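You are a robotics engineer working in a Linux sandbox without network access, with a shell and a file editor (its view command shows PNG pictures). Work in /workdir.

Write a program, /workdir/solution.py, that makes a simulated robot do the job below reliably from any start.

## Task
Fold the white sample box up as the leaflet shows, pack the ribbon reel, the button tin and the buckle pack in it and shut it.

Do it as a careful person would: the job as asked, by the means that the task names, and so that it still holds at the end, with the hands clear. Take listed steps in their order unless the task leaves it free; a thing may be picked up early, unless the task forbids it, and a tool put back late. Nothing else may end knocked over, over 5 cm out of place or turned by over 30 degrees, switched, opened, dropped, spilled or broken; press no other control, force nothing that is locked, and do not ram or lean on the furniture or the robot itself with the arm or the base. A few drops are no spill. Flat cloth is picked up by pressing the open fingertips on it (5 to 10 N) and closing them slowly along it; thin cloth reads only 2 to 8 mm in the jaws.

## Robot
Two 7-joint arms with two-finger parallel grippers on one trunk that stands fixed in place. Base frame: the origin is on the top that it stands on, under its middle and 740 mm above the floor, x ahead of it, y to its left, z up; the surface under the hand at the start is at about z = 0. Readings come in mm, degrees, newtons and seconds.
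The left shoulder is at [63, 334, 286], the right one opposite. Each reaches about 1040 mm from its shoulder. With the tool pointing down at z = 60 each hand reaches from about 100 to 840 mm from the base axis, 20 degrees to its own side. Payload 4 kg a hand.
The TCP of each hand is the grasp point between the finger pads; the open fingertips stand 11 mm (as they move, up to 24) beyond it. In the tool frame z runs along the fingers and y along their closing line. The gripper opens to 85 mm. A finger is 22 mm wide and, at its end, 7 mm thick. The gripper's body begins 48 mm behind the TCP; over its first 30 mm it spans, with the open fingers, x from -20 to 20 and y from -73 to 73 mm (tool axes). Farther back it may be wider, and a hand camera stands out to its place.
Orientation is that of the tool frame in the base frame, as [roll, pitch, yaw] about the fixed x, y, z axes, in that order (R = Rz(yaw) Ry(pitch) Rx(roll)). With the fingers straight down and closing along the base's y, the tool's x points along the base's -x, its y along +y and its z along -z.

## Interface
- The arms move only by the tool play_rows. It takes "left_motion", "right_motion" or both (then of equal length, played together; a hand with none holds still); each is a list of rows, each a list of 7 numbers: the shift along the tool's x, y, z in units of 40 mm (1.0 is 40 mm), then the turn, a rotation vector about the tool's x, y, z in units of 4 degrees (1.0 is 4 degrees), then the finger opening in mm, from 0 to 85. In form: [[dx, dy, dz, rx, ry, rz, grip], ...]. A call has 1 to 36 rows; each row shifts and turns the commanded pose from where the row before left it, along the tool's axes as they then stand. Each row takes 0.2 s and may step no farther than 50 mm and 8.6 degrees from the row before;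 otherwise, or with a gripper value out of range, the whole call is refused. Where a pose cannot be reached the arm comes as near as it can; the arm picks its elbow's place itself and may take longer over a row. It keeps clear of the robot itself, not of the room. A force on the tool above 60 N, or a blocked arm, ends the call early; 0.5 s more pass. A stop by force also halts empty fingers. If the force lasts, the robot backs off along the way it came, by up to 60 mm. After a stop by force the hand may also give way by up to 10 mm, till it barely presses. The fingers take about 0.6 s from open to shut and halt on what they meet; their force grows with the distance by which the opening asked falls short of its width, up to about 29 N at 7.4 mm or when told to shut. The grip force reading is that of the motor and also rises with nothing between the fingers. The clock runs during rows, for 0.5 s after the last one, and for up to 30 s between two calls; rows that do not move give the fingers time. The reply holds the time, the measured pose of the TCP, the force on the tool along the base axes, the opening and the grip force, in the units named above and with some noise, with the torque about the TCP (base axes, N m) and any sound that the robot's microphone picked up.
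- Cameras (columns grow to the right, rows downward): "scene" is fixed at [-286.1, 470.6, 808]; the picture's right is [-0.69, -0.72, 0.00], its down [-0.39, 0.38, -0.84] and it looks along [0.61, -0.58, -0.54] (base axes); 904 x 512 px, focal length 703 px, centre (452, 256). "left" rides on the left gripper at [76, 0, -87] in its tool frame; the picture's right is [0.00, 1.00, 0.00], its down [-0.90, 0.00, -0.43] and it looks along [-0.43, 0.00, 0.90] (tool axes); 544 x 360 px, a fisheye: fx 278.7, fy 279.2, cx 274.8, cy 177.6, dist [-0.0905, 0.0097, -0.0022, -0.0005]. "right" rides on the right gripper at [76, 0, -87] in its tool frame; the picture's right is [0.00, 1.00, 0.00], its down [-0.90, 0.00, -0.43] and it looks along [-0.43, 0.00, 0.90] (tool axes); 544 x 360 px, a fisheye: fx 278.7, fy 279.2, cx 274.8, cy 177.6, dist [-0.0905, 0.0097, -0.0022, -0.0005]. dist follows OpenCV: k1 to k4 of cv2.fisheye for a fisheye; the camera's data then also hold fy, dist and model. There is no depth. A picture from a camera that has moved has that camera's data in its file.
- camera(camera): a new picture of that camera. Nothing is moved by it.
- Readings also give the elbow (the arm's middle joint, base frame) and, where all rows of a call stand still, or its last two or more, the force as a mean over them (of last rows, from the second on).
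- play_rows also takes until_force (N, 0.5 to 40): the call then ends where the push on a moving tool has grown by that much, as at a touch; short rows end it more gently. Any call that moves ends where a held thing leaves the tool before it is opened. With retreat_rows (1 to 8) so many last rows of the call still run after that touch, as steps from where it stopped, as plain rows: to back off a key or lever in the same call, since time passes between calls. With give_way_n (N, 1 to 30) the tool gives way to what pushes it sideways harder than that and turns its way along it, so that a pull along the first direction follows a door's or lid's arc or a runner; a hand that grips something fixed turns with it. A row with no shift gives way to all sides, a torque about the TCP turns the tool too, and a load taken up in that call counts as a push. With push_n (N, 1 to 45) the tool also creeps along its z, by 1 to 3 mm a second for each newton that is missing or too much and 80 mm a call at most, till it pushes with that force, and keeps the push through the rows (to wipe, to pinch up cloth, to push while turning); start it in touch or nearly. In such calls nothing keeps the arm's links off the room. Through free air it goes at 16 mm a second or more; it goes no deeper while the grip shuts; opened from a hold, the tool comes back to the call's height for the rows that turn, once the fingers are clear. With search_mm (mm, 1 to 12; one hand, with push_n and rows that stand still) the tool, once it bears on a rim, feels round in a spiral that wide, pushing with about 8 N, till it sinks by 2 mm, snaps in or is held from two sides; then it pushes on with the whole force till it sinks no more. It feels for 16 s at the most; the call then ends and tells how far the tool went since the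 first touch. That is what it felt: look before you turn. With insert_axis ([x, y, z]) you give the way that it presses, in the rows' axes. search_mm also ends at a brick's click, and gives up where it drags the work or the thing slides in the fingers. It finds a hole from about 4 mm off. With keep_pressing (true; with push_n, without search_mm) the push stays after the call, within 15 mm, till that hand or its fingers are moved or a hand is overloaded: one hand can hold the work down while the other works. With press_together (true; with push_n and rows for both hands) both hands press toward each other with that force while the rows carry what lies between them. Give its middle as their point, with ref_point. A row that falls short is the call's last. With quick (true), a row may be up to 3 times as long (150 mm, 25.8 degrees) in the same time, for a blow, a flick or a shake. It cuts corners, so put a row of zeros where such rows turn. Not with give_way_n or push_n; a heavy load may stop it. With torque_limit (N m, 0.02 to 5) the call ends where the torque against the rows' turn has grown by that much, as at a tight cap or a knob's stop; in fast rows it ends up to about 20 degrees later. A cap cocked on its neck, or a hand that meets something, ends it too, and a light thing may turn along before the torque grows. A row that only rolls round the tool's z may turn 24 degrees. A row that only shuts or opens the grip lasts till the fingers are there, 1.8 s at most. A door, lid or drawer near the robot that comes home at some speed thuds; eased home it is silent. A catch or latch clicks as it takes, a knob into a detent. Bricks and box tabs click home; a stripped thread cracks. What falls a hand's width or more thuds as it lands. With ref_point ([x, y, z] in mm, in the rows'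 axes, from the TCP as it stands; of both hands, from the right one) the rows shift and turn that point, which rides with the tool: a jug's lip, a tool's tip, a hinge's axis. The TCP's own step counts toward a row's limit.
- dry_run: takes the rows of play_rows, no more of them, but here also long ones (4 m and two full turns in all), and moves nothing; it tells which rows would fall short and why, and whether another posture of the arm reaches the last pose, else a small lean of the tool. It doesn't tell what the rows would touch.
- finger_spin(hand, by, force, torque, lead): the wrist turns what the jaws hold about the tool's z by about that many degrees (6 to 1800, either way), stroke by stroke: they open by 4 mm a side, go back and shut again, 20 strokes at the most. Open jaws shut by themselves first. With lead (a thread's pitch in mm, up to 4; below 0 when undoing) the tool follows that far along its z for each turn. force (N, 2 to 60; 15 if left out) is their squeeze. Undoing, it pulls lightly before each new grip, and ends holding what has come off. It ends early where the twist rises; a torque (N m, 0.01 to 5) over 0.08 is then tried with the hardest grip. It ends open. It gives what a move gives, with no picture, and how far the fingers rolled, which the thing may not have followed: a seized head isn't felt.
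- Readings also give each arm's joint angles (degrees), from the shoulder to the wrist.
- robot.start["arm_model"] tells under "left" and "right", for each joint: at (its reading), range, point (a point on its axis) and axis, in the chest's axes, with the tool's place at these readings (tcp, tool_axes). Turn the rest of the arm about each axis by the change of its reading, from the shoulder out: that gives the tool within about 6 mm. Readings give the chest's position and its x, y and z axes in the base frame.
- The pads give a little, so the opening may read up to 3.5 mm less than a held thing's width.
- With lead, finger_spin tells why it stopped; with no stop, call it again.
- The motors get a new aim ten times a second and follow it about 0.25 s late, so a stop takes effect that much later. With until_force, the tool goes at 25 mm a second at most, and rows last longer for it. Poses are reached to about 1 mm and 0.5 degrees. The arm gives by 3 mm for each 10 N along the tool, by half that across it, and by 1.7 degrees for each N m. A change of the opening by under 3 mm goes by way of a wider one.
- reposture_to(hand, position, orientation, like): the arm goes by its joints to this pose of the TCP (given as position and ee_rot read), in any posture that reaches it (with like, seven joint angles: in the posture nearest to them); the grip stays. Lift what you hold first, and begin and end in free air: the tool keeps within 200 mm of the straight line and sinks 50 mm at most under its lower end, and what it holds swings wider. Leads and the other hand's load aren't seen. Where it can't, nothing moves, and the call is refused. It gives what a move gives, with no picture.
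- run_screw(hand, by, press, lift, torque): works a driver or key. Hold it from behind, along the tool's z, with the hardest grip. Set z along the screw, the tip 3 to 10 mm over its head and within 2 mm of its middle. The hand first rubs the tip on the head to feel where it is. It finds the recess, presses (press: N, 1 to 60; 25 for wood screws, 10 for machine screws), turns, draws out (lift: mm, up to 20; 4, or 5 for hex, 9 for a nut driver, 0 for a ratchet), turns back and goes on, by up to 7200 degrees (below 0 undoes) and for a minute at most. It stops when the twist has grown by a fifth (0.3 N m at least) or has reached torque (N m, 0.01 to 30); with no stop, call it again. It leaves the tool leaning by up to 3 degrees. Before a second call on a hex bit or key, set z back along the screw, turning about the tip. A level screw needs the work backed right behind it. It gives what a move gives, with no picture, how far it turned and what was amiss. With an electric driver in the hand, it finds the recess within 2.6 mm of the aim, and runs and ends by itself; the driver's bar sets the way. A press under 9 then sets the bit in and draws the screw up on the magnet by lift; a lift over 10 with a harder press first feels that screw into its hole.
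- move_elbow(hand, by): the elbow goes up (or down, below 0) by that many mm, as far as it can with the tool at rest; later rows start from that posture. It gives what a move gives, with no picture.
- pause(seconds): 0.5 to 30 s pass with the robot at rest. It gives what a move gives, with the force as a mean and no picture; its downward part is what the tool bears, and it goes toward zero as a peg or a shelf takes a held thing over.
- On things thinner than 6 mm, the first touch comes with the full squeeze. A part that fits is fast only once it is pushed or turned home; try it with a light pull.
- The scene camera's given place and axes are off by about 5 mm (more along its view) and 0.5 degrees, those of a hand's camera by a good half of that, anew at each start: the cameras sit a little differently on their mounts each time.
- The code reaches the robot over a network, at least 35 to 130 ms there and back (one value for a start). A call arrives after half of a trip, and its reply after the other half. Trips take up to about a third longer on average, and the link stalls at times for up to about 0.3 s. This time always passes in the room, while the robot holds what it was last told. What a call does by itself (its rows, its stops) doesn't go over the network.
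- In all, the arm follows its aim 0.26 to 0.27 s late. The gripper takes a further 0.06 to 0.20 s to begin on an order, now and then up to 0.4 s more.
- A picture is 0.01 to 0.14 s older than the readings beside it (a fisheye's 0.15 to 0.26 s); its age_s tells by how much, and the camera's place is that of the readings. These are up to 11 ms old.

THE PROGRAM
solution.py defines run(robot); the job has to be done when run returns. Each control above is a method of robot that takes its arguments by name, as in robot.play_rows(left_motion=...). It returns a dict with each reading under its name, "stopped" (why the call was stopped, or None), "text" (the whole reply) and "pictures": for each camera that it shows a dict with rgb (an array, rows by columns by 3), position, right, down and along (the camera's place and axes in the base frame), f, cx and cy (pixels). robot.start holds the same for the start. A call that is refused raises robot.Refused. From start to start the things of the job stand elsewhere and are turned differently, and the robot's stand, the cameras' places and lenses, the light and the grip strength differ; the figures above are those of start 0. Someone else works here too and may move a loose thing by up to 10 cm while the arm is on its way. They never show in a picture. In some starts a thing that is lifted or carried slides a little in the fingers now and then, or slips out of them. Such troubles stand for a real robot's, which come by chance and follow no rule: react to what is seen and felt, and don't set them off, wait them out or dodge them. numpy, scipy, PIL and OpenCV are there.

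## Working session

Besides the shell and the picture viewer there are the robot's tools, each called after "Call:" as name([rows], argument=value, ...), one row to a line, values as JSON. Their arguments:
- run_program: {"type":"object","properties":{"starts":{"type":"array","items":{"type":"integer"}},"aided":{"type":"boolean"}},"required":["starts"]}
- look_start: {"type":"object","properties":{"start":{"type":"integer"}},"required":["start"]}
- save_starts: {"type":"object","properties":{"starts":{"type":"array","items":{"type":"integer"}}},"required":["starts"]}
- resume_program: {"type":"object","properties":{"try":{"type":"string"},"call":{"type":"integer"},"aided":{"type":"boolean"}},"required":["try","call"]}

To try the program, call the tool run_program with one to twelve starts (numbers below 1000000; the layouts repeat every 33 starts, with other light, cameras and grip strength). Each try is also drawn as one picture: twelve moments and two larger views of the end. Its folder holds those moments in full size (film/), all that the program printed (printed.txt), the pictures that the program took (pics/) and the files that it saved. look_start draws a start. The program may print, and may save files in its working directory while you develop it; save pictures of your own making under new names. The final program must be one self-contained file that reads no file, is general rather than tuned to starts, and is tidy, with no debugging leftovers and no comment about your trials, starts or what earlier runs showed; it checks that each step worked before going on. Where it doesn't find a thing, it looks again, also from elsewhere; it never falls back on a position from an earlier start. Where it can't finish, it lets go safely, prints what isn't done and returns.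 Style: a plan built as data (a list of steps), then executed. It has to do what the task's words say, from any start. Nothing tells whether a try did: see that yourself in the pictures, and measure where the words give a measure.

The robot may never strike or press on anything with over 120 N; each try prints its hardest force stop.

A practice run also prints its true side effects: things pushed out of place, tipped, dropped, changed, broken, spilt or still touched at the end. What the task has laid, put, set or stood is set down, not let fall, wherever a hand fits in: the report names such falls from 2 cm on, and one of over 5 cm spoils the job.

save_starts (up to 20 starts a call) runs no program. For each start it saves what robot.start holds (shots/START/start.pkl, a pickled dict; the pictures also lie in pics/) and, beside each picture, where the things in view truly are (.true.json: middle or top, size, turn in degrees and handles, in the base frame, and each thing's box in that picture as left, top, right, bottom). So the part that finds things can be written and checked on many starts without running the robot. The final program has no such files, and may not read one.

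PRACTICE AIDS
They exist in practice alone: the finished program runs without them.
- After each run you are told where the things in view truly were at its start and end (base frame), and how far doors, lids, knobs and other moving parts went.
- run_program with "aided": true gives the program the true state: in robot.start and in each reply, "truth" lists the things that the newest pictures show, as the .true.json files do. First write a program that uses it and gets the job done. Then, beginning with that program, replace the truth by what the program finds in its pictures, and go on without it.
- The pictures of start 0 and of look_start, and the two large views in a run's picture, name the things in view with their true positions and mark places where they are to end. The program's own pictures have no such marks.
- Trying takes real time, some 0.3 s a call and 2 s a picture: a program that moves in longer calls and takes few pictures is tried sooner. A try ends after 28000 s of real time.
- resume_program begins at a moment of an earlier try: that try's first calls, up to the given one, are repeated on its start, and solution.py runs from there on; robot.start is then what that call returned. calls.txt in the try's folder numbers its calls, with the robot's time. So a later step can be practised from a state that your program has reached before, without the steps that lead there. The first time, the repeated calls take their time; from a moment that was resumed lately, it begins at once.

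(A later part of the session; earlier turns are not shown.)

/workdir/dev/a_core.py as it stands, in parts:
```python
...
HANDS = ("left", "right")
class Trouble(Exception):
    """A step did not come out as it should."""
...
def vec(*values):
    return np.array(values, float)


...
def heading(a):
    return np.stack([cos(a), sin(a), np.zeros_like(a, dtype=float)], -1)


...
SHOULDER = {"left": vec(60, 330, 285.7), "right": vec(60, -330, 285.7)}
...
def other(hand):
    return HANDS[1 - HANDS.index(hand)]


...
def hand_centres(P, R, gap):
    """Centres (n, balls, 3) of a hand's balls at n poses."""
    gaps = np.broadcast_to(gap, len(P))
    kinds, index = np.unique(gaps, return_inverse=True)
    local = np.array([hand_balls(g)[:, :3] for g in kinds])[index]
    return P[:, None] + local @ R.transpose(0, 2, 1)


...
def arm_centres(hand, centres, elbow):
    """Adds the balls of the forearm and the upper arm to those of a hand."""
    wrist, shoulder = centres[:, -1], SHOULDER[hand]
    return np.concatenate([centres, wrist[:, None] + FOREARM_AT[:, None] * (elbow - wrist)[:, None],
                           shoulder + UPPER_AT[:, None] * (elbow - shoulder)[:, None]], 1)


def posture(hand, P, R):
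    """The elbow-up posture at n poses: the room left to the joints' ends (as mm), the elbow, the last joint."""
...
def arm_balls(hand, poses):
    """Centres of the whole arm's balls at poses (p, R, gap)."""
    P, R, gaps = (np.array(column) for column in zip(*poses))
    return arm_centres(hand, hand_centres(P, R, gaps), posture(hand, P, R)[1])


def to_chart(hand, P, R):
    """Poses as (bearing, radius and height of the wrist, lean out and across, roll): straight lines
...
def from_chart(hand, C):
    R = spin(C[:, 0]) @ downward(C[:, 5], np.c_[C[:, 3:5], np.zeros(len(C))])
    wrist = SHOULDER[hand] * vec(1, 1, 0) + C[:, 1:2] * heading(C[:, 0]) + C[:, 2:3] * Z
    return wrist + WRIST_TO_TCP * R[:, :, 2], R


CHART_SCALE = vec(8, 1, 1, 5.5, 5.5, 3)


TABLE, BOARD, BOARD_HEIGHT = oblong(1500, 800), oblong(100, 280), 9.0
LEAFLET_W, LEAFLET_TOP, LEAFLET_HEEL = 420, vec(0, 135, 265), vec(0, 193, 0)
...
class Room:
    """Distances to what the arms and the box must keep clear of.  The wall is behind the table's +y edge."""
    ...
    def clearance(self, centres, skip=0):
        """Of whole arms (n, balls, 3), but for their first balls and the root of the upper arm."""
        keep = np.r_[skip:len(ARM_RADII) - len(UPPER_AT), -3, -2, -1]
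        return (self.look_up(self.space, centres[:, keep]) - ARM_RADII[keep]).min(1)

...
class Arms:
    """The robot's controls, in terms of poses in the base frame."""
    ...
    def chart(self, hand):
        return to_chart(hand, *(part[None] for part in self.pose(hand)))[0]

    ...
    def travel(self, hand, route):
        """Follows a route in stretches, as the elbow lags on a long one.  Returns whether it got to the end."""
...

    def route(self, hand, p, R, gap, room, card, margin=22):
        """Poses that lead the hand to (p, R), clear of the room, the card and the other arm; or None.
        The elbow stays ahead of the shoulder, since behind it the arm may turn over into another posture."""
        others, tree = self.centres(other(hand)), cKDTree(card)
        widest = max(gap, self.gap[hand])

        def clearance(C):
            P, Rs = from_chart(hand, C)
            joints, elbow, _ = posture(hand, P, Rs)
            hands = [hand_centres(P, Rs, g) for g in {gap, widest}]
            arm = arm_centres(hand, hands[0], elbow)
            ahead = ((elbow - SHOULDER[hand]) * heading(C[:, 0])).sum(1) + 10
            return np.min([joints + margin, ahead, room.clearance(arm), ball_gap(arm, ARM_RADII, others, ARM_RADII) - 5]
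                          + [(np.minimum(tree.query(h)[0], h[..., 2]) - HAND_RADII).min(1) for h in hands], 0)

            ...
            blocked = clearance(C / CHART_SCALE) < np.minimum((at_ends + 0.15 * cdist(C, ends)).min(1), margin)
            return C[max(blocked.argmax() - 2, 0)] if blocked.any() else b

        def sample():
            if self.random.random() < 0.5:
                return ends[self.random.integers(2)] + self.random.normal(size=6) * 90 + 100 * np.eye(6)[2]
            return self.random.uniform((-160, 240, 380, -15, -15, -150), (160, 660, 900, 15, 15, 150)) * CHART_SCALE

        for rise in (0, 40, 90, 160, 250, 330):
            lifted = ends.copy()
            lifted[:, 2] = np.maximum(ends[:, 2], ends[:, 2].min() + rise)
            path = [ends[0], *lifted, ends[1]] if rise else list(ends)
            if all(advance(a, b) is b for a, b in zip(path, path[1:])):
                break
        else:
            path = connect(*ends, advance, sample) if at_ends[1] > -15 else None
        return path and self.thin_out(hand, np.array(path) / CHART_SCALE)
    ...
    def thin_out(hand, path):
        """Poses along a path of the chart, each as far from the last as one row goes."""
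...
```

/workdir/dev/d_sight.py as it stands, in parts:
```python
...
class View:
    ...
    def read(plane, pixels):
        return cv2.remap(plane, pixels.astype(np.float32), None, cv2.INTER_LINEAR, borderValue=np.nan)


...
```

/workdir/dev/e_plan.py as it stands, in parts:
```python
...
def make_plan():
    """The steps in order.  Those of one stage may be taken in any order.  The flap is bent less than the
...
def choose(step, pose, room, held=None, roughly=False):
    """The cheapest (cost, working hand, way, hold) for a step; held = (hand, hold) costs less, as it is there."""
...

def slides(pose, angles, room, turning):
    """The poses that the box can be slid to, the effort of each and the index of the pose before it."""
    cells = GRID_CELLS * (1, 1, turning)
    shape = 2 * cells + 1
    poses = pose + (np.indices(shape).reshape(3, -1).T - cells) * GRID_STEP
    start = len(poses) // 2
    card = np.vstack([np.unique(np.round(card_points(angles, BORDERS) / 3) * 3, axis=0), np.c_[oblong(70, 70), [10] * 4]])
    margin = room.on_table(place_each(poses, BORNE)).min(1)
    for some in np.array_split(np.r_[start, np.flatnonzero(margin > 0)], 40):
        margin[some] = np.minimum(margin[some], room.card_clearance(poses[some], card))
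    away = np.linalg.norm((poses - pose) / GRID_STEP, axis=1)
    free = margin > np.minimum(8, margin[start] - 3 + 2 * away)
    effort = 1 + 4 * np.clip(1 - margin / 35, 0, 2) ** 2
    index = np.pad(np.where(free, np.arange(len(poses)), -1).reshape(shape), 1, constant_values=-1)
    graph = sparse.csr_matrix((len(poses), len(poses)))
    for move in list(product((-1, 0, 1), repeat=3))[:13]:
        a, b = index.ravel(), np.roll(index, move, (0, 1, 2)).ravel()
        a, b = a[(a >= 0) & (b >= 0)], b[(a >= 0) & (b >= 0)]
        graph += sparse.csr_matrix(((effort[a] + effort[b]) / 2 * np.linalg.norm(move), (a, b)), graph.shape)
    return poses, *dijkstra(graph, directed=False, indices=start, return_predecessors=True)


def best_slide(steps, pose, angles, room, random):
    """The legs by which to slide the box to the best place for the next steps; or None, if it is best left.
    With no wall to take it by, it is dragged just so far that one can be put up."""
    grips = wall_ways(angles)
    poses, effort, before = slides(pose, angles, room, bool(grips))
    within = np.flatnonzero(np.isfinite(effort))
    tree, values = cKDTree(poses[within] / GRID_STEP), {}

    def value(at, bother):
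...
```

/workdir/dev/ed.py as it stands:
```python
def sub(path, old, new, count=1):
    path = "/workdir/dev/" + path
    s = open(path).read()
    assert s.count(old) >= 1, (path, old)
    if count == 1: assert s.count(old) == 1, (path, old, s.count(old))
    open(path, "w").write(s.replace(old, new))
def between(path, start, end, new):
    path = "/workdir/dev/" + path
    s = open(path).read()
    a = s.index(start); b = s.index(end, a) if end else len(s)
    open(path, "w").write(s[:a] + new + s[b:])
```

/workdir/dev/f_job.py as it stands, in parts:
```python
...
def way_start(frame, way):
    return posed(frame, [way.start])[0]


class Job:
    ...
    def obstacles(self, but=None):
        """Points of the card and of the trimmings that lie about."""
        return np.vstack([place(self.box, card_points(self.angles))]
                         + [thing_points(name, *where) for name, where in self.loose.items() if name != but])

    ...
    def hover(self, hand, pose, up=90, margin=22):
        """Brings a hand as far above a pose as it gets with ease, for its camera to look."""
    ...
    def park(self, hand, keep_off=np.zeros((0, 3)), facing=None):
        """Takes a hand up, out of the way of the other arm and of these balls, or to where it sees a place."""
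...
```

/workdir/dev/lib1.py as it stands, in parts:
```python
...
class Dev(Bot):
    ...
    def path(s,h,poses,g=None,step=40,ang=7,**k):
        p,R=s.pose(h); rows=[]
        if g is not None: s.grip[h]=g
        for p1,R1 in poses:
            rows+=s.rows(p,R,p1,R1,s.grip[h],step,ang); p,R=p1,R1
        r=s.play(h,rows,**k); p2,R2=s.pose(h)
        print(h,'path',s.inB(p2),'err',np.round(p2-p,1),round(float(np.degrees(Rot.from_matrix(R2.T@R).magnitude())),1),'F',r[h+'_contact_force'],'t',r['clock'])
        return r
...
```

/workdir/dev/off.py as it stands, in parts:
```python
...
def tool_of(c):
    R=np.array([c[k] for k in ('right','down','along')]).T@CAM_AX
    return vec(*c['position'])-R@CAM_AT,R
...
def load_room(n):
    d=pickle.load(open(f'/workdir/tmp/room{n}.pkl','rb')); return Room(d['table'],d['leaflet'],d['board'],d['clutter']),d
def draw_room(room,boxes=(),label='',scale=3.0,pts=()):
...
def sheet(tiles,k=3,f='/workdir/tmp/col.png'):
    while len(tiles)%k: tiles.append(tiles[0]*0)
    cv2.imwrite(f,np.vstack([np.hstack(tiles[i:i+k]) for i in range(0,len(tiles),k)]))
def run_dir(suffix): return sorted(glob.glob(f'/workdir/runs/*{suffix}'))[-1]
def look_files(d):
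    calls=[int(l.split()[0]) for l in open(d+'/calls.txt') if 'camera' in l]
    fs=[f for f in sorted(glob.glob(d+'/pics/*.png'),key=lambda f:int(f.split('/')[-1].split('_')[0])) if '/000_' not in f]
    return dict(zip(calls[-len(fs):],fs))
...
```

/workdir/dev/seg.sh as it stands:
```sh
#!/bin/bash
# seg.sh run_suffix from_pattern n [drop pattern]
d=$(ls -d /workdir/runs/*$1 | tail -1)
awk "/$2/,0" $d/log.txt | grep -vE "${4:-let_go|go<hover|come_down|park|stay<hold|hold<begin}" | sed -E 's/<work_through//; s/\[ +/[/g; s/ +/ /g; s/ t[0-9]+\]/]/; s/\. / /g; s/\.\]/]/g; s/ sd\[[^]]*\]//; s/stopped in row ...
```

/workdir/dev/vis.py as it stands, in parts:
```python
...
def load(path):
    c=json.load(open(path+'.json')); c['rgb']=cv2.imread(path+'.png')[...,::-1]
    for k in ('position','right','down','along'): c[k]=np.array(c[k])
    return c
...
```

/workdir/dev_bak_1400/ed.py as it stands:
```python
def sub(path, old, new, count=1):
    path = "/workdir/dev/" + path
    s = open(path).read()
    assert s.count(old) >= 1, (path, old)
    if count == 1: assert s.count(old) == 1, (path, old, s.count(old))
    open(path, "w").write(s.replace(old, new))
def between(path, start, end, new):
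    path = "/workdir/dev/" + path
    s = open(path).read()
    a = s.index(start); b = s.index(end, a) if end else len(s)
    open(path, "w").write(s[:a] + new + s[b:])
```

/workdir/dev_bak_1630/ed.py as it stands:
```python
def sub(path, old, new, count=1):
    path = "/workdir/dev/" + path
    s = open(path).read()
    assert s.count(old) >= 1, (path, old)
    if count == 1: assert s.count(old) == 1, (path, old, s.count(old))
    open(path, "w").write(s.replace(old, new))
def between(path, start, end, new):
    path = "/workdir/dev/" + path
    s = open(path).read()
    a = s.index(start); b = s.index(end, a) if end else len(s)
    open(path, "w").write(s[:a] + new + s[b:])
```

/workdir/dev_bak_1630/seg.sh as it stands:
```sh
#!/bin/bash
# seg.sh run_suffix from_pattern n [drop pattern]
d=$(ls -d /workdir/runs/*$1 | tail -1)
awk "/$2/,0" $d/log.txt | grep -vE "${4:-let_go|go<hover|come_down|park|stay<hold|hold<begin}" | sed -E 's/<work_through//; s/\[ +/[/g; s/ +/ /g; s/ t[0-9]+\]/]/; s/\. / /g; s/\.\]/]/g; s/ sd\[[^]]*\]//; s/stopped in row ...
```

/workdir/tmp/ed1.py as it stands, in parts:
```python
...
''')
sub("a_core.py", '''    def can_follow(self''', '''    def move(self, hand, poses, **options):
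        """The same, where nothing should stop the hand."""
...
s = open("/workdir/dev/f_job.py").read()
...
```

```bash
cd /workdir; cat > tmp/rt.py <<'EOF'
exec(open('/workdir/dev/off.py').read())
exec(open('/workdir/dev/f_job.py').read())
class Fake:
    def __init__(s,tools):
        s.start={}
        for h,(p,R) in tools.items():
            s.start[h+'_position']=p; s.start[h+'_ee_rot']=Rotation.from_matrix(R).as_euler('xyz',degrees=True); s.start[h+'_elbow']=posture(h,p[None],R[None])[1][0]
def job_at(suffix,count):
    d=run_dir(suffix); st=pickle.load(open(f'{d}/state{count:04d}.pkl','rb')); files=look_files(d); tools={}
    for k in sorted(files):
        if k<=count:
            h=files[k][:-4].split('_')[-1]
            if h in HANDS: tools[h]=tool_of(json.load(open(files[k][:-4]+'.json')))
    for h in tools: tools[h]=(tools[h][0],Rotation.from_matrix(tools[h][1]).as_matrix())
    job=Job(Fake(tools)); job.sight.__dict__.update(st['sight']); job.room=job.sight.room=Room(*st['room']); job.arms.gap=st['gap']
    job.angles,job.loose,job.packed,job.placed=(st[k] for k in ('angles','loose','packed','placed'))
    todo=[s for s in PLAN if str(s) in st['todo']]
    return job,todo
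PLAN=make_plan()
EOF
cat > tmp/r1.py <<'EOF'
exec(open('/workdir/tmp/rt.py').read())
job,todo=job_at('079_start47',274)
step=todo[0]; c,hand,way,hold=choose(step,job.box,job.room); print(step,c,hand)
for h in HANDS: print(h,job.arms.chart(h))
h='left'; w=way if hand==h else hold
p,R,g=way_start(job.box,w)
for up in (0,30,60,90):
    C=to_chart(h,(p+up*Z)[None],R[None]); j,e,_=posture(h,(p+up*Z)[None],R[None]); print(up,C[0],j,((e-SHOULDER[h])*heading(C[:,0])).sum(1)+10)
    t=time.time(); r=job.arms.route(h,p+up*Z,R,g,job.room,job.obstacles()); print(r and len(r),time.time()-t)
tiles=[draw_room(job.room,[(job.box,(0,0,255))],'47')]
job,todo=job_at('079_start64',110)
for h in HANDS: print(h,job.arms.chart(h))
tiles.append(draw_room(job.room,[(job.box,(0,0,255))],'64'))
job,todo=job_at('079_start88',93)
for h in HANDS: print(h,job.arms.chart(h))
tiles.append(draw_room(job.room,[(job.box,(0,0,255))],'88'))
import os
job,todo=job_at('079_start51',int(sorted(glob.glob('runs/079_start51/state*'))[-1][-8:-4]))
tiles.append(draw_room(job.room,[(job.box,(0,0,255))],'51'))
sheet(tiles,2)
EOF
python3 tmp/r1.py; W=200 dev/seg.sh 079_start47 "== curl" 14 "xxx"
```

```text
curl: front 2.113494138910164 right
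left [-140.2  301.4  609.3    0.1   -0.   -44.9]
right [  59.9  460.   608.7    0.2   -0.1 -134.9]
0 [  2.  353.8 311.6  34.   11.8  19.2] [108.7] [274.5]
None 4.876432657241821
30 [  2.  353.8 341.6  34.   11.8  19.2] [112.2] [247.]
None 4.881903648376465
60 [  2.  353.8 371.6  34.   11.8  19.2] [118.1] [219.3]
None 5.354118824005127
90 [  2.  353.8 401.6  34.   11.8  19.2] [126.3] [192.2]
None 4.948029279708862
left [-19.6 301.5 608.3  -0.    0.2  45.2]
right [  80.2  380.6  699.2    0.1   -0.  -135. ]
left [-150.1  541.3  607.5    0.1   -0.1 -119.8]
right [ -0.1 377.4 610.3  -0.1   0.4 -44.8]
== curl: front at call 262, box [201.1 214.2 -8.7]
 [263] travel<park R[110 -129.5 299.9] F[-0.6 -0.6 -0.3] g30 E52/139 J[25 32 -60 80 28 83 -10] | 
 [264] raise_elbow<travel E52/72 | 
 [265] travel<park R[109.5 -131.3 300.6] F[-0.7 0.9 0.4] g30 E52/72 | 
 [266] raise_elbow<travel E52/42 | 
!! curl: Trouble there is no free path for the left hand
 [267] release<start_afresh L[-490.3 -88.4 297.6] F[-0.1 -0.1 -0.2] g0 | 
 [268] release<start_afresh R[109.5 -131.3 300.6] F[-0.4 -0.6 0.3] g30 | 
 [269] travel<park L[-355.9 -132.3 301.4] F[0.1 1.5 0.2] g0 J[108 1 -32 107 1 72 45] | 
 [271] travel<park R[109.4 -132.5 301.4] F[-0.2 1.1 0.2] g30 | 
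 [272] travel<park R[110.4 -131 299.9] F[0 -0.2 -0.7] g30 | 
 likeliest {} true {'front': 0}
 fit@274 share 0.84 n230 moved[0.1 -0.6 -0.2] ERR[0.2 -2.4 0.2] 
== curl: front at call 274, box [201.2 213.6 -8.8]
```

View /workdir/tmp/col.png

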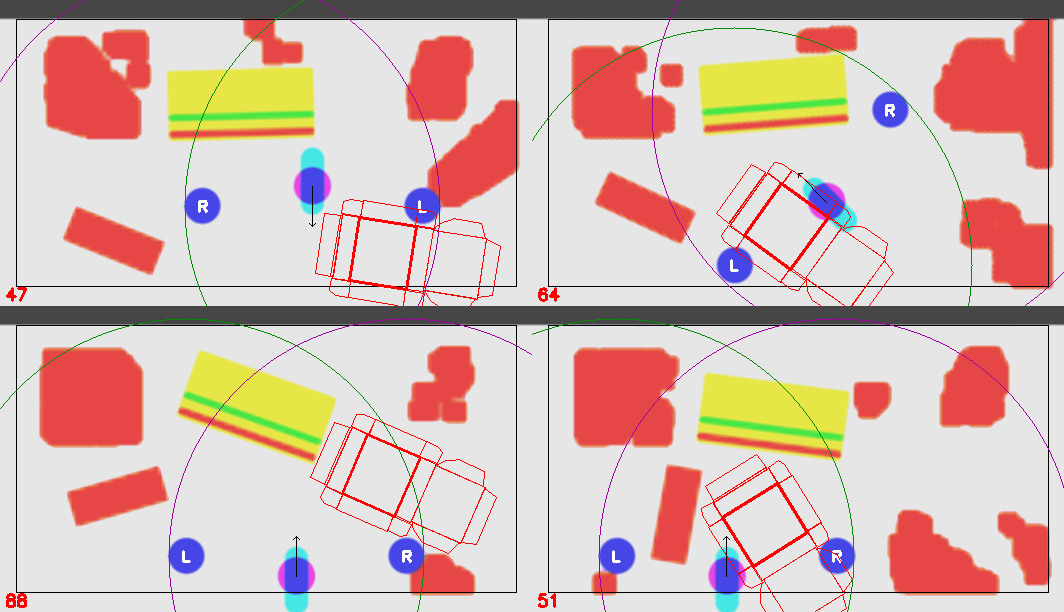

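```bash
cd /workdir; cat > tmp/r2.py <<'EOF'
exec(open('/workdir/tmp/rt.py').read())
job,todo=job_at('079_start88',93)
h='left'
az=np.arange(-150,-60,5.)
for lean,roll in ((0,0),(0,90),(0,150),(15,0),(15,90),(15,150),(-15,150)):
  print('lean',lean,'roll',roll)
  for z in (400,450,500,550,600,700):
    row=[]
    for r in (180,210,230,250,270,290):
        C=np.array([[a,r,z,lean,0,roll] for a in az]); P,R=from_chart(h,C); j,e,_=posture(h,P,R)
        arm=arm_centres(h,hand_centres(P,R,0),e); ah=((e-SHOULDER[h])*heading(C[:,0])).sum(1)
        row.append(f'{job.room.clearance(arm).min():4.0f}/{ah.min():4.0f}/{j.min():4.0f}')
    print(z,' | '.join(row))
EOF
python3 tmp/r2.py; python3 - <<'EOF'
import pickle
s=pickle.load(open('/workdir/shots/0/start.pkl','rb')) if __import__('os').path.exists('/workdir/shots/0/start.pkl') else None
if s: print([(j['at'],j['range']) for j in s['arm_model']['left']['joints']] if isinstance(s['arm_model']['left'],dict) and 'joints' in s['arm_model']['left'] else s['arm_model']['left'])
EOF
```

```text
lean 0 roll 0
400   25/  82/ -33 |   -5/ 100/  -7 |  -24/ 112/  11 |  -42/ 124/  29 |  -41/ 136/  40 |  -49/ 147/  40
450   28/  -2/  -2 |   -2/  27/  21 |  -21/  45/  37 |  -40/  62/  40 |  -44/  78/  40 |  -47/  94/  40
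500   33/ -61/  34 |    3/ -28/  40 |  -16/  -7/  40 |  -34/  13/  40 |  -43/  32/  40 |  -51/  50/  40
550   36/ -99/  40 |    6/ -65/  40 |  -14/ -44/  40 |  -33/ -23/  40 |  -52/  -3/  40 |  -42/  17/  40
600   41/-122/  40 |   12/ -89/  40 |   -8/ -68/  40 |  -26/ -47/  40 |  -41/ -26/  40 |  -42/  -6/  40
700   51/-134/  40 |   22/-104/  40 |    2/ -84/  40 |  -18/ -64/  40 |  -37/ -44/  40 |  -47/ -24/  40
lean 0 roll 90
400   62/  82/ -33 |   32/ 100/  -7 |   13/ 112/  11 |   -7/ 124/  29 |  -25/ 136/  40 |  -38/ 147/  40
450   65/  -2/  -2 |   35/  27/  21 |   15/  45/  37 |   -5/  62/  40 |  -25/  78/  40 |  -43/  94/  40
500   66/ -61/  34 |   38/ -28/  40 |   19/  -7/  40 |   -1/  13/  40 |  -20/  32/  40 |  -37/  50/  40
550   66/ -99/  40 |   42/ -65/  40 |   23/ -44/  40 |    3/ -23/  40 |  -17/  -3/  40 |  -34/  17/  40
600   76/-122/  40 |   46/ -89/  40 |   26/ -68/  40 |    7/ -47/  40 |  -13/ -26/  40 |  -32/  -6/  40
700   86/-134/  40 |   56/-104/  40 |   37/ -84/  40 |   17/ -64/  40 |   -3/ -44/  40 |  -23/ -24/  40
lean 0 roll 150
400   43/  82/ -33 |   39/ 100/  -7 |   19/ 112/  11 |   -1/ 124/  29 |  -21/ 136/  30 |  -40/ 147/  30
450   43/  -2/  -2 |   42/  27/  21 |   22/  45/  30 |    3/  62/  30 |  -16/  78/  30 |  -33/  94/  30
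500   45/ -61/  30 |   46/ -28/  30 |   26/  -7/  30 |    6/  13/  30 |  -13/  32/  30 |  -33/  50/  30
550   53/ -99/  30 |   50/ -65/  30 |   30/ -44/  30 |   10/ -23/  30 |   -9/  -3/  30 |  -28/  17/  30
600   78/-122/  30 |   55/ -89/  30 |   36/ -68/  30 |   16/ -47/  30 |   -3/ -26/  30 |  -23/  -6/  30
700   95/-134/  30 |   65/-104/  30 |   45/ -84/  30 |   26/ -64/  30 |    7/ -44/  30 |  -12/ -24/  30
lean 15 roll 0
400   14/  82/ -33 |   44/ 100/  -7 |   32/ 112/  11 |   12/ 124/  29 |   -8/ 136/  40 |  -27/ 147/  40
450   14/  -2/  -2 |   44/  27/  21 |   34/  45/  37 |   14/  62/  40 |   -6/  78/  40 |  -25/  94/  40
500   15/ -61/  34 |   45/ -28/  40 |   38/  -7/  40 |   19/  13/  40 |   -1/  32/  40 |  -19/  50/  40
550   35/ -99/  40 |   61/ -65/  40 |   42/ -44/  40 |   22/ -23/  40 |    2/  -3/  40 |  -18/  17/  40
600   35/-122/  40 |   65/ -89/  40 |   47/ -68/  40 |   27/ -47/  40 |    7/ -26/  40 |  -13/  -6/  40
700   72/-134/  22 |   76/-104/  26 |   57/ -84/  29 |   37/ -64/  31 |   17/ -44/  32 |   -3/ -24/  33
lean 15 roll 90
400    4/  82/ -33 |   34/ 100/  -7 |   45/ 112/  11 |   25/ 124/  29 |    6/ 136/  40 |  -14/ 147/  40
450    4/  -2/  -2 |   34/  27/  21 |   50/  45/  37 |   30/  62/  40 |   10/  78/  40 |  -10/  94/  40
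500    4/ -61/  34 |   34/ -28/  40 |   54/  -7/  40 |   35/  13/  40 |   16/  32/  40 |   -4/  50/  40
550    9/ -99/  40 |   38/ -65/  40 |   57/ -44/  40 |   42/ -23/  40 |   22/  -3/  40 |    2/  17/  40
600   32/-122/  40 |   58/ -89/  40 |   67/ -68/  40 |   47/ -47/  40 |   28/ -26/  40 |    8/  -6/  40
700   71/-134/  22 |   93/-104/  26 |   81/ -84/  29 |   61/ -64/  31 |   42/ -44/  32 |   22/ -24/  33
lean 15 roll 150
400   -2/  82/ -33 |   24/ 100/  -7 |   43/ 112/  11 |   25/ 124/  29 |    6/ 136/  30 |  -14/ 147/  30
450   -2/  -2/  -2 |   24/  27/  21 |   43/  45/  30 |   30/  62/  30 |   10/  78/  30 |  -10/  94/  30
500    1/ -61/  30 |   27/ -28/  30 |   45/  -7/  30 |   35/  13/  30 |   16/  32/  30 |   -4/  50/  30
550   27/ -99/  30 |   47/ -65/  30 |   61/ -44/  30 |   42/ -23/  30 |   22/  -3/  30 |    2/  17/  30
600   34/-122/  30 |   64/ -89/  30 |   67/ -68/  30 |   47/ -47/  30 |   28/ -26/  30 |    8/  -6/  30
700   71/-134/  22 |   94/-104/  26 |   81/ -84/  29 |   61/ -64/  30 |   42/ -44/  30 |   22/ -24/  30
lean -15 roll 150
400   17/  82/ -33 |  -12/ 100/  -7 |  -31/ 112/  11 |  -48/ 124/  29 |  -53/ 136/  30 |  -68/ 147/  30
450   22/  -2/  -2 |   -7/  27/  21 |  -26/  45/  30 |  -41/  62/  30 |  -47/  78/  30 |  -62/  94/  30
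500   25/ -61/  30 |   -5/ -28/  30 |  -24/  -7/  30 |  -44/  13/  30 |  -49/  32/  30 |  -61/  50/  30
550   29/ -99/  30 |    0/ -65/  30 |  -19/ -44/  30 |  -38/ -23/  30 |  -42/  -3/  30 |  -59/  17/  30
600   34/-122/  30 |    5/ -89/  30 |  -15/ -68/  30 |  -34/ -47/  30 |  -49/ -26/  30 |  -51/  -6/  30
700   45/-134/  30 |   16/-104/  30 |   -4/ -84/  30 |  -23/ -64/  30 |  -40/ -44/  30 |  -44/ -24/  30
{'at': [36.05, 45.33, -5.31, 37.0, 3.8, 97.77, 140.71], 'range': [[-175.0, 175.0], [-126.0, 126.0], [-175.0, 175.0], [2.0, 145.0], [-175.0, 175.0], [-117.0, 117.0], [-175.0, 175.0]], 'point': [[60.0, 330.0, -128.3], [63.2, 334.3, 0.0], [187.9, 251.5, 147.9], [304.8, 158.5, 296.3], [460.6, 22.9, 324.9], [541.7, -43.7, 339.2], [541.6, -43.8, 171.7]], 'axis': [[0.0, 0.0, -1.0], [0.5885, 0.8085, 0.0], [0.575, -0.4185, 0.703], [0.6385, 0.7668, -0.0658], [0.7671, -0.6271, 0.1353], [0.633, 0.7742, -0.0001], [0.0, -0.0001, -1.0]], 'slides': [False, False, False, False, False, False, False], 'tcp': [541.6, -43.8, 29.7], 'tool_axes': [[-1.0, -0.0004, 0.0], [-0.0004, 1.0, -0.0001], [0.0, -0.0001, -1.0]]}
```

```bash
cd /workdir; cp -r dev dev_bak_1710; python3 - <<'EOF'
import sys; sys.path.insert(0,'/workdir/dev')
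from ed import *
between('a_core.py','    def route(self, hand, p, R, gap, room, card, margin=22):','        others, tree =','''    def route(self, hand, p, R, gap, room, card, margin=22, behind=0):
        """Poses that lead the hand to (p, R), clear of the room, the card and the other arm; or None.
        The elbow gets no farther behind the shoulder than told, since there the arm may turn over into another posture."""
''')
sub('a_core.py','heading(C[:, 0])).sum(1) + 10\n','heading(C[:, 0])).sum(1) + margin + behind - 12\n')
between('a_core.py','        def sample():','        for rise in (0, 40','''        def sample():
            kind = self.random.integers(3)
            if kind == 2:
                return ends[self.random.integers(2)] + self.random.normal(size=6) * 90 + 100 * np.eye(6)[2]
            return self.random.uniform(*(OPEN_AIR, TUCKED_IN)[kind]) * CHART_SCALE

''')
sub('a_core.py','CHART_SCALE = vec(8, 1, 1, 5.5, 5.5, 3)\n','''CHART_SCALE = vec(8, 1, 1, 5.5, 5.5, 3)
OPEN_AIR = (-160, 240, 380, -15, -15, -150), (160, 660, 900, 15, 15, 150)
TUCKED_IN = (-160, 222, 420, 10, -8, -150), (160, 240, 480, 20, 8, 150)
''')
EOF
sed -n '/def route/,/def thin_out/p' dev/a_core.py
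cat > tmp/r1.py <<'EOF'
exec(open('/workdir/tmp/rt.py').read())
def trial(job,h,pose,ups=(0,60)):
    p,R,g=pose
    for up in ups:
        C=to_chart(h,(p+up*Z)[None],R[None]); j,e,_=posture(h,(p+up*Z)[None],R[None]); s=f"{up} {C[0]} {j} {((e-SHOULDER[h])*heading(C[:,0])).sum(1)}"
        for behind in (0,0,0,100):
            t=time.time(); r=job.arms.route(h,p+up*Z,R,g,job.room,job.obstacles(),22,behind); s+=f" | {r and len(r)} {time.time()-t:.1f}s"
        print(s)
for run,k in (('079_start47',274),('079_start88',93)):
    job,todo=job_at(run,k)
    step=todo[0]; c,hand,way,hold=choose(step,job.box,job.room); print(step,c,hand)
    trial(job,'left',way_start(job.box,way if hand=='left' else hold))
job,todo=job_at('079_start64',110)
legs=best_slide(todo,job.box,job.angles,job.room,job.arms.random); print([(h,g.P[-1]) for h,g,p in legs])
trial(job,legs[0][0],way_start(job.box,legs[0][1]),(0,30,60,90))
EOF
python3 tmp/r1.py
```

```text
    def route(self, hand, p, R, gap, room, card, margin=22, behind=0):
        """Poses that lead the hand to (p, R), clear of the room, the card and the other arm; or None.
        The elbow gets no farther behind the shoulder than told, since there the arm may turn over into another posture."""
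        others, tree = self.centres(other(hand)), cKDTree(card)
        widest = max(gap, self.gap[hand])

        def clearance(C):
            P, Rs = from_chart(hand, C)
            joints, elbow, _ = posture(hand, P, Rs)
            hands = [hand_centres(P, Rs, g) for g in {gap, widest}]
            arm = arm_centres(hand, hands[0], elbow)
            ahead = ((elbow - SHOULDER[hand]) * heading(C[:, 0])).sum(1) + margin + behind - 12
            return np.min([joints + margin, ahead, room.clearance(arm), ball_gap(arm, ARM_RADII, others, ARM_RADII) - 5]
                          + [(np.minimum(tree.query(h)[0], h[..., 2]) - HAND_RADII).min(1) for h in hands], 0)

        here = self.pose(hand)
        ends = to_chart(hand, np.array([here[0], p]), np.array([here[1], R])) * CHART_SCALE
        at_ends = np.minimum(clearance(ends / CHART_SCALE), margin) - 3

        def advance(a, b):
            C = along(a, b, 16)
            blocked = clearance(C / CHART_SCALE) < np.minimum((at_ends + 0.15 * cdist(C, ends)).min(1), margin)
            return C[max(blocked.argmax() - 2, 0)] if blocked.any() else b

        def sample():
            kind = self.random.integers(3)
            if kind == 2:
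                return ends[self.random.integers(2)] + self.random.normal(size=6) * 90 + 100 * np.eye(6)[2]
            return self.random.uniform(*(OPEN_AIR, TUCKED_IN)[kind]) * CHART_SCALE

        for rise in (0, 40, 90, 160, 250, 330):
            lifted = ends.copy()
            lifted[:, 2] = np.maximum(ends[:, 2], ends[:, 2].min() + rise)
            path = [ends[0], *lifted, ends[1]] if rise else list(ends)
            if all(advance(a, b) is b for a, b in zip(path, path[1:])):
                break
        else:
            path = connect(*ends, advance, sample) if at_ends[1] > -15 else None
        return path and self.thin_out(hand, np.array(path) / CHART_SCALE)

    @staticmethod
    def thin_out(hand, path):
curl: front 2.113494138910164 right
0 [  2.  353.8 311.6  34.   11.8  19.2] [108.7] [264.5] | 41 0.2s | 38 0.8s | 42 0.3s | 37 0.5s
60 [  2.  353.8 371.6  34.   11.8  19.2] [118.1] [209.3] | 41 1.0s | 45 4.2s | 56 0.9s | 42 0.5s
fold: right side 1.3804190525487232 left
0 [-76.5 501.2 354.6  -2.7  -3.6 142.9] [35.] [291.7] | 46 0.8s | 63 0.5s | 49 0.6s | 53 0.3s
60 [-76.5 501.2 414.6  -2.7  -3.6 142.9] [36.3] [260.2] | 50 0.8s | 63 0.5s | 45 0.9s | 58 0.6s
[('left', array([96.5, 55.1, 49.8])), ('right', array([96.5, 10.1, 49.8]))]
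0 [-150.4  259.9  385.3   23.5   -8.6  -20.2] [32.3] [148.9] | None 6.9s | None 7.6s | None 7.6s | None 7.0s
30 [-150.4  259.9  415.3   23.5   -8.6  -20.2] [39.2] [110.5] | None 6.6s | None 6.7s | None 6.8s | None 6.5s
60 [-150.4  259.9  445.3   23.5   -8.6  -20.2] [39.2] [75.4] | None 7.6s | None 7.0s | None 7.1s | None 7.4s
90 [-150.4  259.9  475.3   23.5   -8.6  -20.2] [39.2] [44.5] | None 7.2s | None 6.7s | None 6.7s | None 7.0s
```

```bash
cd /workdir; python3 - <<'EOF'
import sys; sys.path.insert(0,'/workdir/dev')
from ed import *
between('f_job.py','        route = arms.route(hand, p, R, gap, self.room, self.obstacles(arms.carried), margin)','        if not arms.travel(hand, [(*pose, gap) for pose in route]):','''        for behind in (0, 0, 100):
            route = arms.route(hand, p, R, gap, self.room, self.obstacles(arms.carried), margin, behind)
            if route:
                break
            if not (self.held and self.held[0] != hand):
                direct = arms.thin_out(hand, [arms.chart(hand), to_chart(hand, p[None], R[None])[0]])
                self.park(other(hand), arm_balls(hand, [(*pose, gap) for pose in direct[::-3]]))
        else:
            raise Trouble(f"there is no free path for the {hand} hand")
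''')
EOF
sed -n '/    def go/,/def hover/p' dev/f_job.py
cat >> tmp/rt.py <<'EOF'
def teleport(arms,hand,route):
    p,R=route[-1][:2]; arms.reply[hand+'_position']=p; arms.reply[hand+'_ee_rot']=Rotation.from_matrix(R).as_euler('xyz',degrees=True); arms.reply[hand+'_elbow']=posture(hand,p[None],R[None])[1][0]
    if len(route[-1])>2: arms.gap[hand]=route[-1][2]
    if VERBOSE: print('  ',hand,len(route),arms.chart(hand))
    return True
VERBOSE=True
Arms.travel=teleport; Arms.reach=lambda *a:None
EOF
cat > tmp/r3.py <<'EOF'
exec(open('/workdir/tmp/rt.py').read())
job,todo=job_at('079_start64',110)
legs=best_slide(todo,job.box,job.angles,job.room,job.arms.random); print([(h,g.P[-1]) for h,g,p in legs])
for i in range(3):
    job,todo=job_at('079_start64',110); job.arms.random=np.random.default_rng(i); t=time.time()
    try: job.hover(legs[0][0],way_start(job.box,legs[0][1]))
    except Trouble as e: print(e)
    print(time.time()-t)
EOF
python3 tmp/r3.py
```

```text
    def go(self, hand, p, R, gap, margin=22):
        """Brings a hand to a pose through free air."""
        arms = self.arms
        for behind in (0, 0, 100):
            route = arms.route(hand, p, R, gap, self.room, self.obstacles(arms.carried), margin, behind)
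            if route:
                break
            if not (self.held and self.held[0] != hand):
                direct = arms.thin_out(hand, [arms.chart(hand), to_chart(hand, p[None], R[None])[0]])
                self.park(other(hand), arm_balls(hand, [(*pose, gap) for pose in direct[::-3]]))
        else:
            raise Trouble(f"there is no free path for the {hand} hand")
        if not arms.travel(hand, [(*pose, gap) for pose in route]):
            raise Trouble(f"the {hand} hand was stopped on its way")
        arms.reach(hand, p, R, 3)

    def hover(self, hand, pose, up=90, margin=22):
[('left', array([96.5, 55.1, 49.8])), ('right', array([96.5, 10.1, 49.8]))]
   right 6 [  40.  300.  700.    0.   -0. -120.]
   left 31 [-150.4  259.9  475.3   23.5   -8.6  -20.2]
6.7411675453186035
   right 6 [  40.  300.  700.    0.   -0. -120.]
   left 30 [-150.4  259.9  475.3   23.5   -8.6  -20.2]
7.975565433502197
   right 6 [  40.  300.  700.    0.   -0. -120.]
   left 30 [-150.4  259.9  475.3   23.5   -8.6  -20.2]
7.497807025909424
```

```bash
cd /workdir; grep -E "^==|^!!" runs/079_start51/log.txt | cut -c1-220; ls runs/079_start51/state*; cat > tmp/r4.py <<'EOF'
exec(open('/workdir/tmp/rt.py').read())
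k=int(sorted(glob.glob('runs/079_start51/state*'))[-1][-8:-4])
job,todo=job_at('079_start51',k); print(job.box,job.angles,[str(s) for s in todo[:3]])
poses,effort,before=slides(job.box,job.angles,job.room,True)
w=np.flatnonzero(np.isfinite(effort)); print(len(w),poses[w].min(0),poses[w].max(0))
rnd=np.random.default_rng(0)
some=rnd.choice(w,min(600,len(w)),replace=False); v=np.array([choose(todo[0],poses[n],job.room,roughly=True)[0] for n in some]); print((v<10).sum(),np.isfinite(v).sum())
for n in some[np.argsort(v)[:8]]: print(poses[n],effort[n],choose(todo[0],poses[n],job.room,roughly=True)[0])
sheet([draw_room(job.room,[(job.box,(0,0,255))],'51',1.6,[(p,(0,0,0)) for p in poses[w][::1]])],1)
EOF
python3 tmp/r4.py
```

```text
== fold: left side at call 15, box [ 197.5 -115.3  181.2]
== slide left [-96.5   0.   52. ] [ 195.8 -114.   181.6]->[ 155.8 -154.   146.6] (8)
== fold: right side at call 75, box [ 156.2 -153.8  146.1]
== tuck in: left front ear at call 115, box [ 157.3 -155.   146.6]
== slide left [-96.5   0.   52. ] [ 154.8 -155.1  147.5]->[ 154.8 -155.1  137.5] (3)
== tuck in: right back ear at call 171, box [ 154.7 -155.8  137.2]
== slide left [-96.5   0.   52. ] [ 154.6 -155.7  137.1]->[ 154.6 -115.7  122.1] (4)
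== tuck in: right front ear at call 221, box [ 154.7 -116.5  121.7]
!! next_step: Trouble the hands can't get at the box
!! next_step: Trouble the hands can't get at the box
!! next_step: Trouble the hands can't get at the box
!! next_step: Trouble the hands can't get at the box
!! next_step: Trouble the hands can't get at the box
!! next_step: Trouble the hands can't get at the box
runs/079_start51/state0015.pkl
runs/079_start51/state0057.pkl
runs/079_start51/state0115.pkl
runs/079_start51/state0148.pkl
runs/079_start51/state0197.pkl
runs/079_start51/state0247.pkl
runs/079_start51/state0258.pkl
runs/079_start51/state0265.pkl
runs/079_start51/state0272.pkl
runs/079_start51/state0279.pkl
runs/079_start51/state0286.pkl
[ 154.7 -115.3  121.9] {'left side': 92, 'left front ear': 84, 'left back ear': -42, 'right side': 92, 'right front ear': 84, 'right back ear': 84} ['tuck in: left back ear', 'curl: front', 'lock: front']
133 [  74.7 -195.3  121.9] [ 234.7 -115.3  211.9]
0 0
[ 174.7 -135.3  176.9] 22.944441178123988 inf
[ 154.7 -135.3  166.9] 19.433013348498786 inf
[ 214.7 -115.3  166.9] 19.482229956324765 inf
[ 174.7 -135.3  171.9] 21.065617469261312 inf
[ 174.7 -135.3  141.9] 7.774254017340111 inf
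[ 134.7 -155.3  131.9] 6.13999890803967 inf
[ 174.7 -135.3  161.9] 18.04062043040419 inf
[ 134.7 -155.3  141.9] 7.761822773073872 inf
```

View /workdir/tmp/col.png

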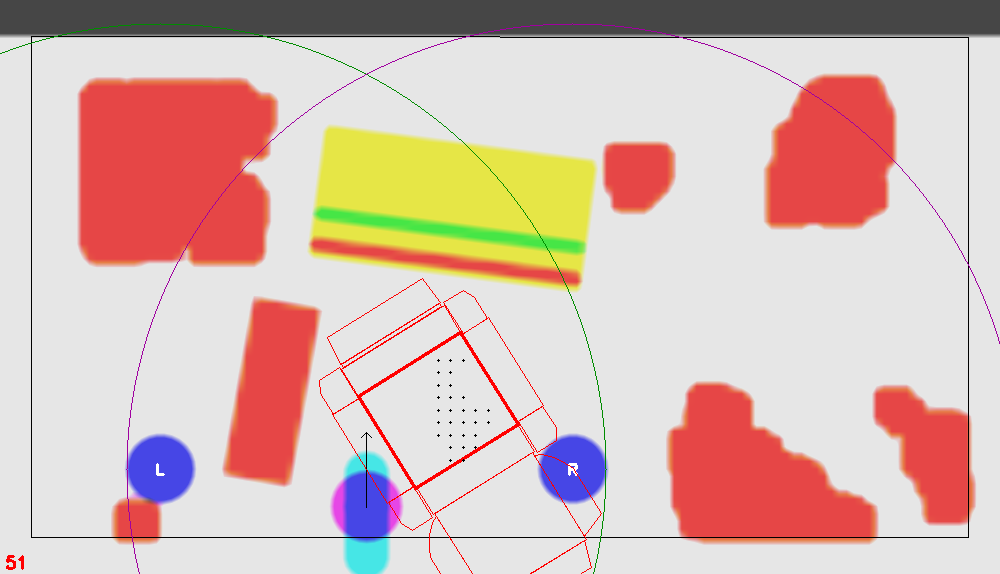

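```bash
cd /workdir; cat > tmp/r5.py <<'EOF'
exec(open('/workdir/tmp/rt.py').read())
import inspect
src=open('/workdir/dev/e_plan.py').read(); src=src[src.index('def slides'):src.index('def best_slide')]
tiles=[]
for k in (57,115,247):
  job,todo=job_at('079_start51',k); print(k,job.box,job.angles)
  for step,cells,m in (((20,20,5),(26,26,36),8),((20,20,5),(26,26,36),0),((10,10,2.5),(40,40,50),8),((10,10,2.5),(40,40,50),2)):
    GRID_STEP,GRID_CELLS=vec(*step),np.array(cells); exec(src.replace('np.minimum(8,',f'np.minimum({m},'))
    t=time.time(); poses,effort,before=slides(job.box,job.angles,job.room,True)
    w=np.flatnonzero(np.isfinite(effort)); print(step,m,len(w),poses[w].min(0),poses[w].max(0),round(time.time()-t,1))
    if m==2: tiles.append(draw_room(job.room,[(job.box,(0,0,255))],str(k),3,[(p,(0,0,0)) for p in np.unique(poses[w][:,:2],axis=0)]))
room,d=load_room(9); tiles.append(draw_room(room,[(d['box'],(0,0,255))],'9'))
sheet(tiles,2)
EOF
python3 tmp/r5.py; grep -hE "^== slide" runs/*start42/log.txt | tail -5 | cut -c1-250
```

```text
57 [ 195.8 -114.   181.6] {'left side': 92, 'left front ear': -42, 'left back ear': -42}
(20, 20, 5) 8 398 [  55.8 -254.    46.6] [215.8 -54.  216.6] 1.2
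(20, 20, 5) 0 714 [  35.8 -374.    36.6] [235.8 -54.  226.6] 1.2
(10, 10, 2.5) 8 2982 [  45.8 -264.    56.6] [225.8 -54.  221.6] 4.9
(10, 10, 2.5) 2 4690 [  35.8 -404.    56.6] [235.8 -44.  226.6] 4.9
115 [ 157.3 -155.   146.6] {'left side': 92, 'left front ear': -42, 'left back ear': -42, 'right side': 92, 'right front ear': -42, 'right back ear': -42}
(20, 20, 5) 8 91 [  97.3 -195.   121.6] [ 217.3 -115.   181.6] 1.2
(20, 20, 5) 0 318 [  97.3 -515.    21.6] [317.3 -95.  181.6] 1.3
(10, 10, 2.5) 8 733 [  97.3 -255.   114.1] [ 227.3 -105.   181.6] 4.7
(10, 10, 2.5) 2 2071 [  87.3 -515.    21.6] [327.3 -95.  184.1] 4.8
247 [ 154.7 -116.4  122. ] {'left side': 92, 'left front ear': 84, 'left back ear': -42, 'right side': 92, 'right front ear': 84, 'right back ear': 84}
(20, 20, 5) 8 138 [  74.7 -196.4  117. ] [234.7 -96.4 212. ] 1.2
(20, 20, 5) 0 548 [  34.7 -276.4   32. ] [254.7   3.6 222. ] 1.2
(10, 10, 2.5) 8 2284 [  64.7 -266.4   37. ] [244.7   3.6 222. ] 4.6
(10, 10, 2.5) 2 4070 [  44.7 -376.4   -3. ] [264.7  13.6 224.5] 4.5
== slide left [-96.5 -10.1  49.8] [ 157.8 -145.3  195.8]->[ 172.8 -485.3  200.8] (18) right [-96.5  55.1  49.8] [ 172.8 -485.3  200.8]->[  57.8 -605.3  265.8] (14) right [-96.5  55.1  49.8] [  57.8 -605.3  265.8]->[  57.8 -605.3  270.8] (2) right [-9
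== slide right [-96.5  34.9  49.8] [ 212.8 -510.1  363.6]->[ 207.8 -510.1  533.6] (35) right [-96.5   0.   52. ] [ 207.8 -510.1  533.6]->[ 212.8 -510.1  543.6] (3)
== slide right [-96.5   0.   52. ] [ 213.3 -512.5  543.2]->[ 233.3 -292.5  553.2] (12)
== slide left [  0.  -83.2  52. ] [ 200.  -189.7  575.3]->[ 220.  -229.7  555.3] (5)
== slide right [-96.5 -45.   52. ] [ 152.6 -122.   583. ]->[ 272.6 -142.   538. ] (10)
```

View /workdir/tmp/col.png

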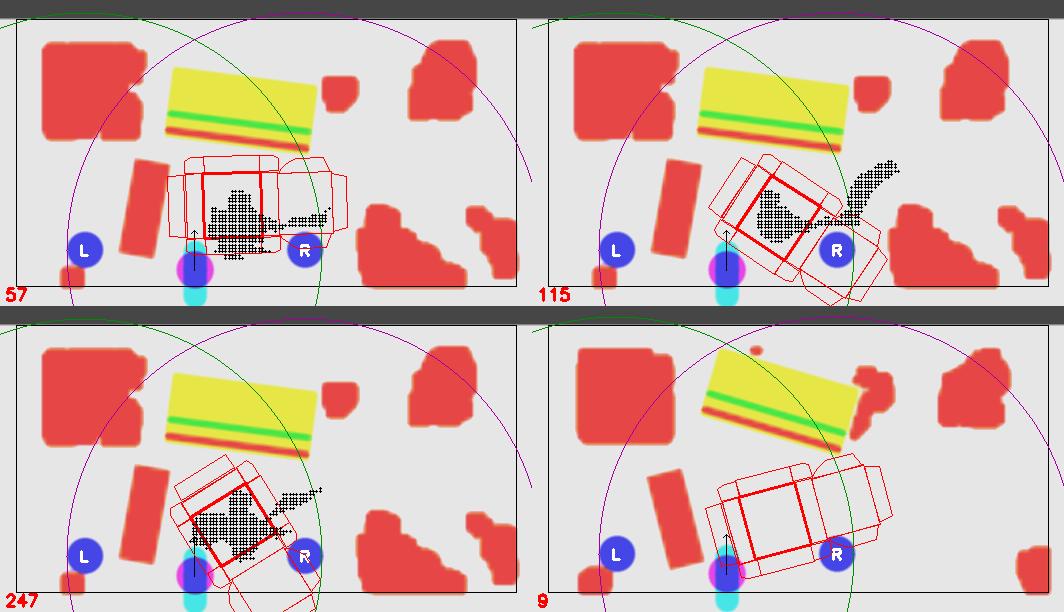

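```bash
cd /workdir; cat > tmp/r6.py <<'EOF'
exec(open('/workdir/tmp/rt.py').read())
src=open('/workdir/dev/e_plan.py').read(); src=src[src.index('def slides'):src.index('def best_slide')]
k=247
job,todo=job_at('079_start51',k); print(k,job.box,job.angles)
for step,cells,m in (((20,20,5),(26,26,36),0),((10,10,2.5),(30,30,60),8)):
    GRID_STEP,GRID_CELLS=vec(*step),np.array(cells); exec(src.replace('np.minimum(8,',f'np.minimum({m},'))
    t=time.time(); poses,effort,before=slides(job.box,job.angles,job.room,True)
    w=np.flatnonzero(np.isfinite(effort)); print(step,m,len(w),poses[w].min(0),poses[w].max(0),round(time.time()-t,1))
    some=np.random.default_rng(0).choice(w,min(500,len(w)),replace=False)
    for s in todo:
        if s.action=='pack': continue
        v=np.array([choose(s,poses[n],job.room,roughly=True)[0] for n in some]); print(s,(v<10).sum(),np.isfinite(v).sum(),*[f'{poses[some[i]]} {v[i]:.1f}' for i in np.argsort(v)[:3]])
EOF
python3 tmp/r6.py; ls runs/079_start51/pics | head -20
```

```text
247 [ 154.7 -116.4  122. ] {'left side': 92, 'left front ear': 84, 'left back ear': -42, 'right side': 92, 'right front ear': 84, 'right back ear': 84}
(20, 20, 5) 0 548 [  34.7 -276.4   32. ] [254.7   3.6 222. ] 1.2
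tuck in: left back ear 17 18 [ 154.7 -136.4   52. ] 3.7 [ 134.7 -116.4   57. ] 5.2 [ 134.7 -136.4   57. ] 5.2
curl: front 232 242 [ 174.7 -116.4  132. ] 2.1 [ 174.7 -116.4  127. ] 2.5 [ 114.7 -156.4   87. ] 2.5
lock: front 227 230 [ 174.7 -116.4  132. ] 1.8 [ 174.7 -116.4  127. ] 2.1 [ 114.7 -176.4   82. ] 2.2
fold: left wing 15 15 [ 214.7 -156.4  182. ] 2.3 [  74.7 -116.4  217. ] 3.0 [ 214.7 -156.4  177. ] 3.3
fold: right wing 0 0 [ 114.7 -156.4   57. ] inf [ 94.7 -16.4  67. ] inf [134.7 -96.4 162. ] inf
fold: flap 5 5 [ 174.7 -156.4  192. ] 3.7 [ 154.7 -156.4  197. ] 3.7 [ 214.7 -156.4  182. ] 4.7
swing up: back 16 16 [ 214.7 -156.4  182. ] 1.0 [ 174.7 -156.4  192. ] 1.0 [ 234.7 -156.4  172. ] 1.1
shut: lid 5 6 [ 234.7 -156.4  172. ] 2.2 [ 214.7 -156.4  182. ] 3.0 [ 154.7 -116.4  112. ] 4.8
(10, 10, 2.5) 8 2284 [  64.7 -266.4   37. ] [244.7   3.6 222. ] 3.4
tuck in: left back ear 18 19 [ 144.7 -116.4   59.5] 5.9 [ 124.7 -126.4   59.5] 5.9 [ 134.7 -136.4   52. ] 6.1
curl: front 252 265 [ 164.7 -126.4  132. ] 2.5 [ 114.7 -176.4   82. ] 2.6 [ 144.7 -106.4  119.5] 2.6
lock: front 256 261 [ 114.7 -176.4   82. ] 2.2 [ 114.7 -166.4   82. ] 2.4 [ 164.7 -126.4  132. ] 2.5
fold: left wing 3 3 [  64.7 -146.4  219.5] 4.3 [ 214.7 -126.4  177. ] 5.0 [ 224.7 -146.4  172. ] 5.8
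fold: right wing 0 0 [ 164.7 -116.4   77. ] inf [ 154.7 -116.4   82. ] inf [ 114.7 -166.4   79.5] inf
fold: flap 0 0 [ 164.7 -116.4   77. ] inf [ 154.7 -116.4   82. ] inf [ 114.7 -166.4   79.5] inf
swing up: back 10 10 [ 154.7 -106.4  112. ] 4.5 [ 124.7 -176.4   89.5] 5.7 [ 144.7 -156.4   89.5] 6.1
shut: lid 2 2 [ 154.7 -106.4  112. ] 5.3 [ 144.7 -106.4  119.5] 7.3 [ 104.7 -176.4   74.5] inf
000_left.json
000_left.png
000_right.json
000_right.png
000_scene.json
000_scene.png
005_left.json
005_left.png
008_left.json
008_left.png
010_left.json
010_left.png
013_right.json
013_right.png
015_right.json
015_right.png
018_right.json
018_right.png
019_scene.json
019_scene.png
```

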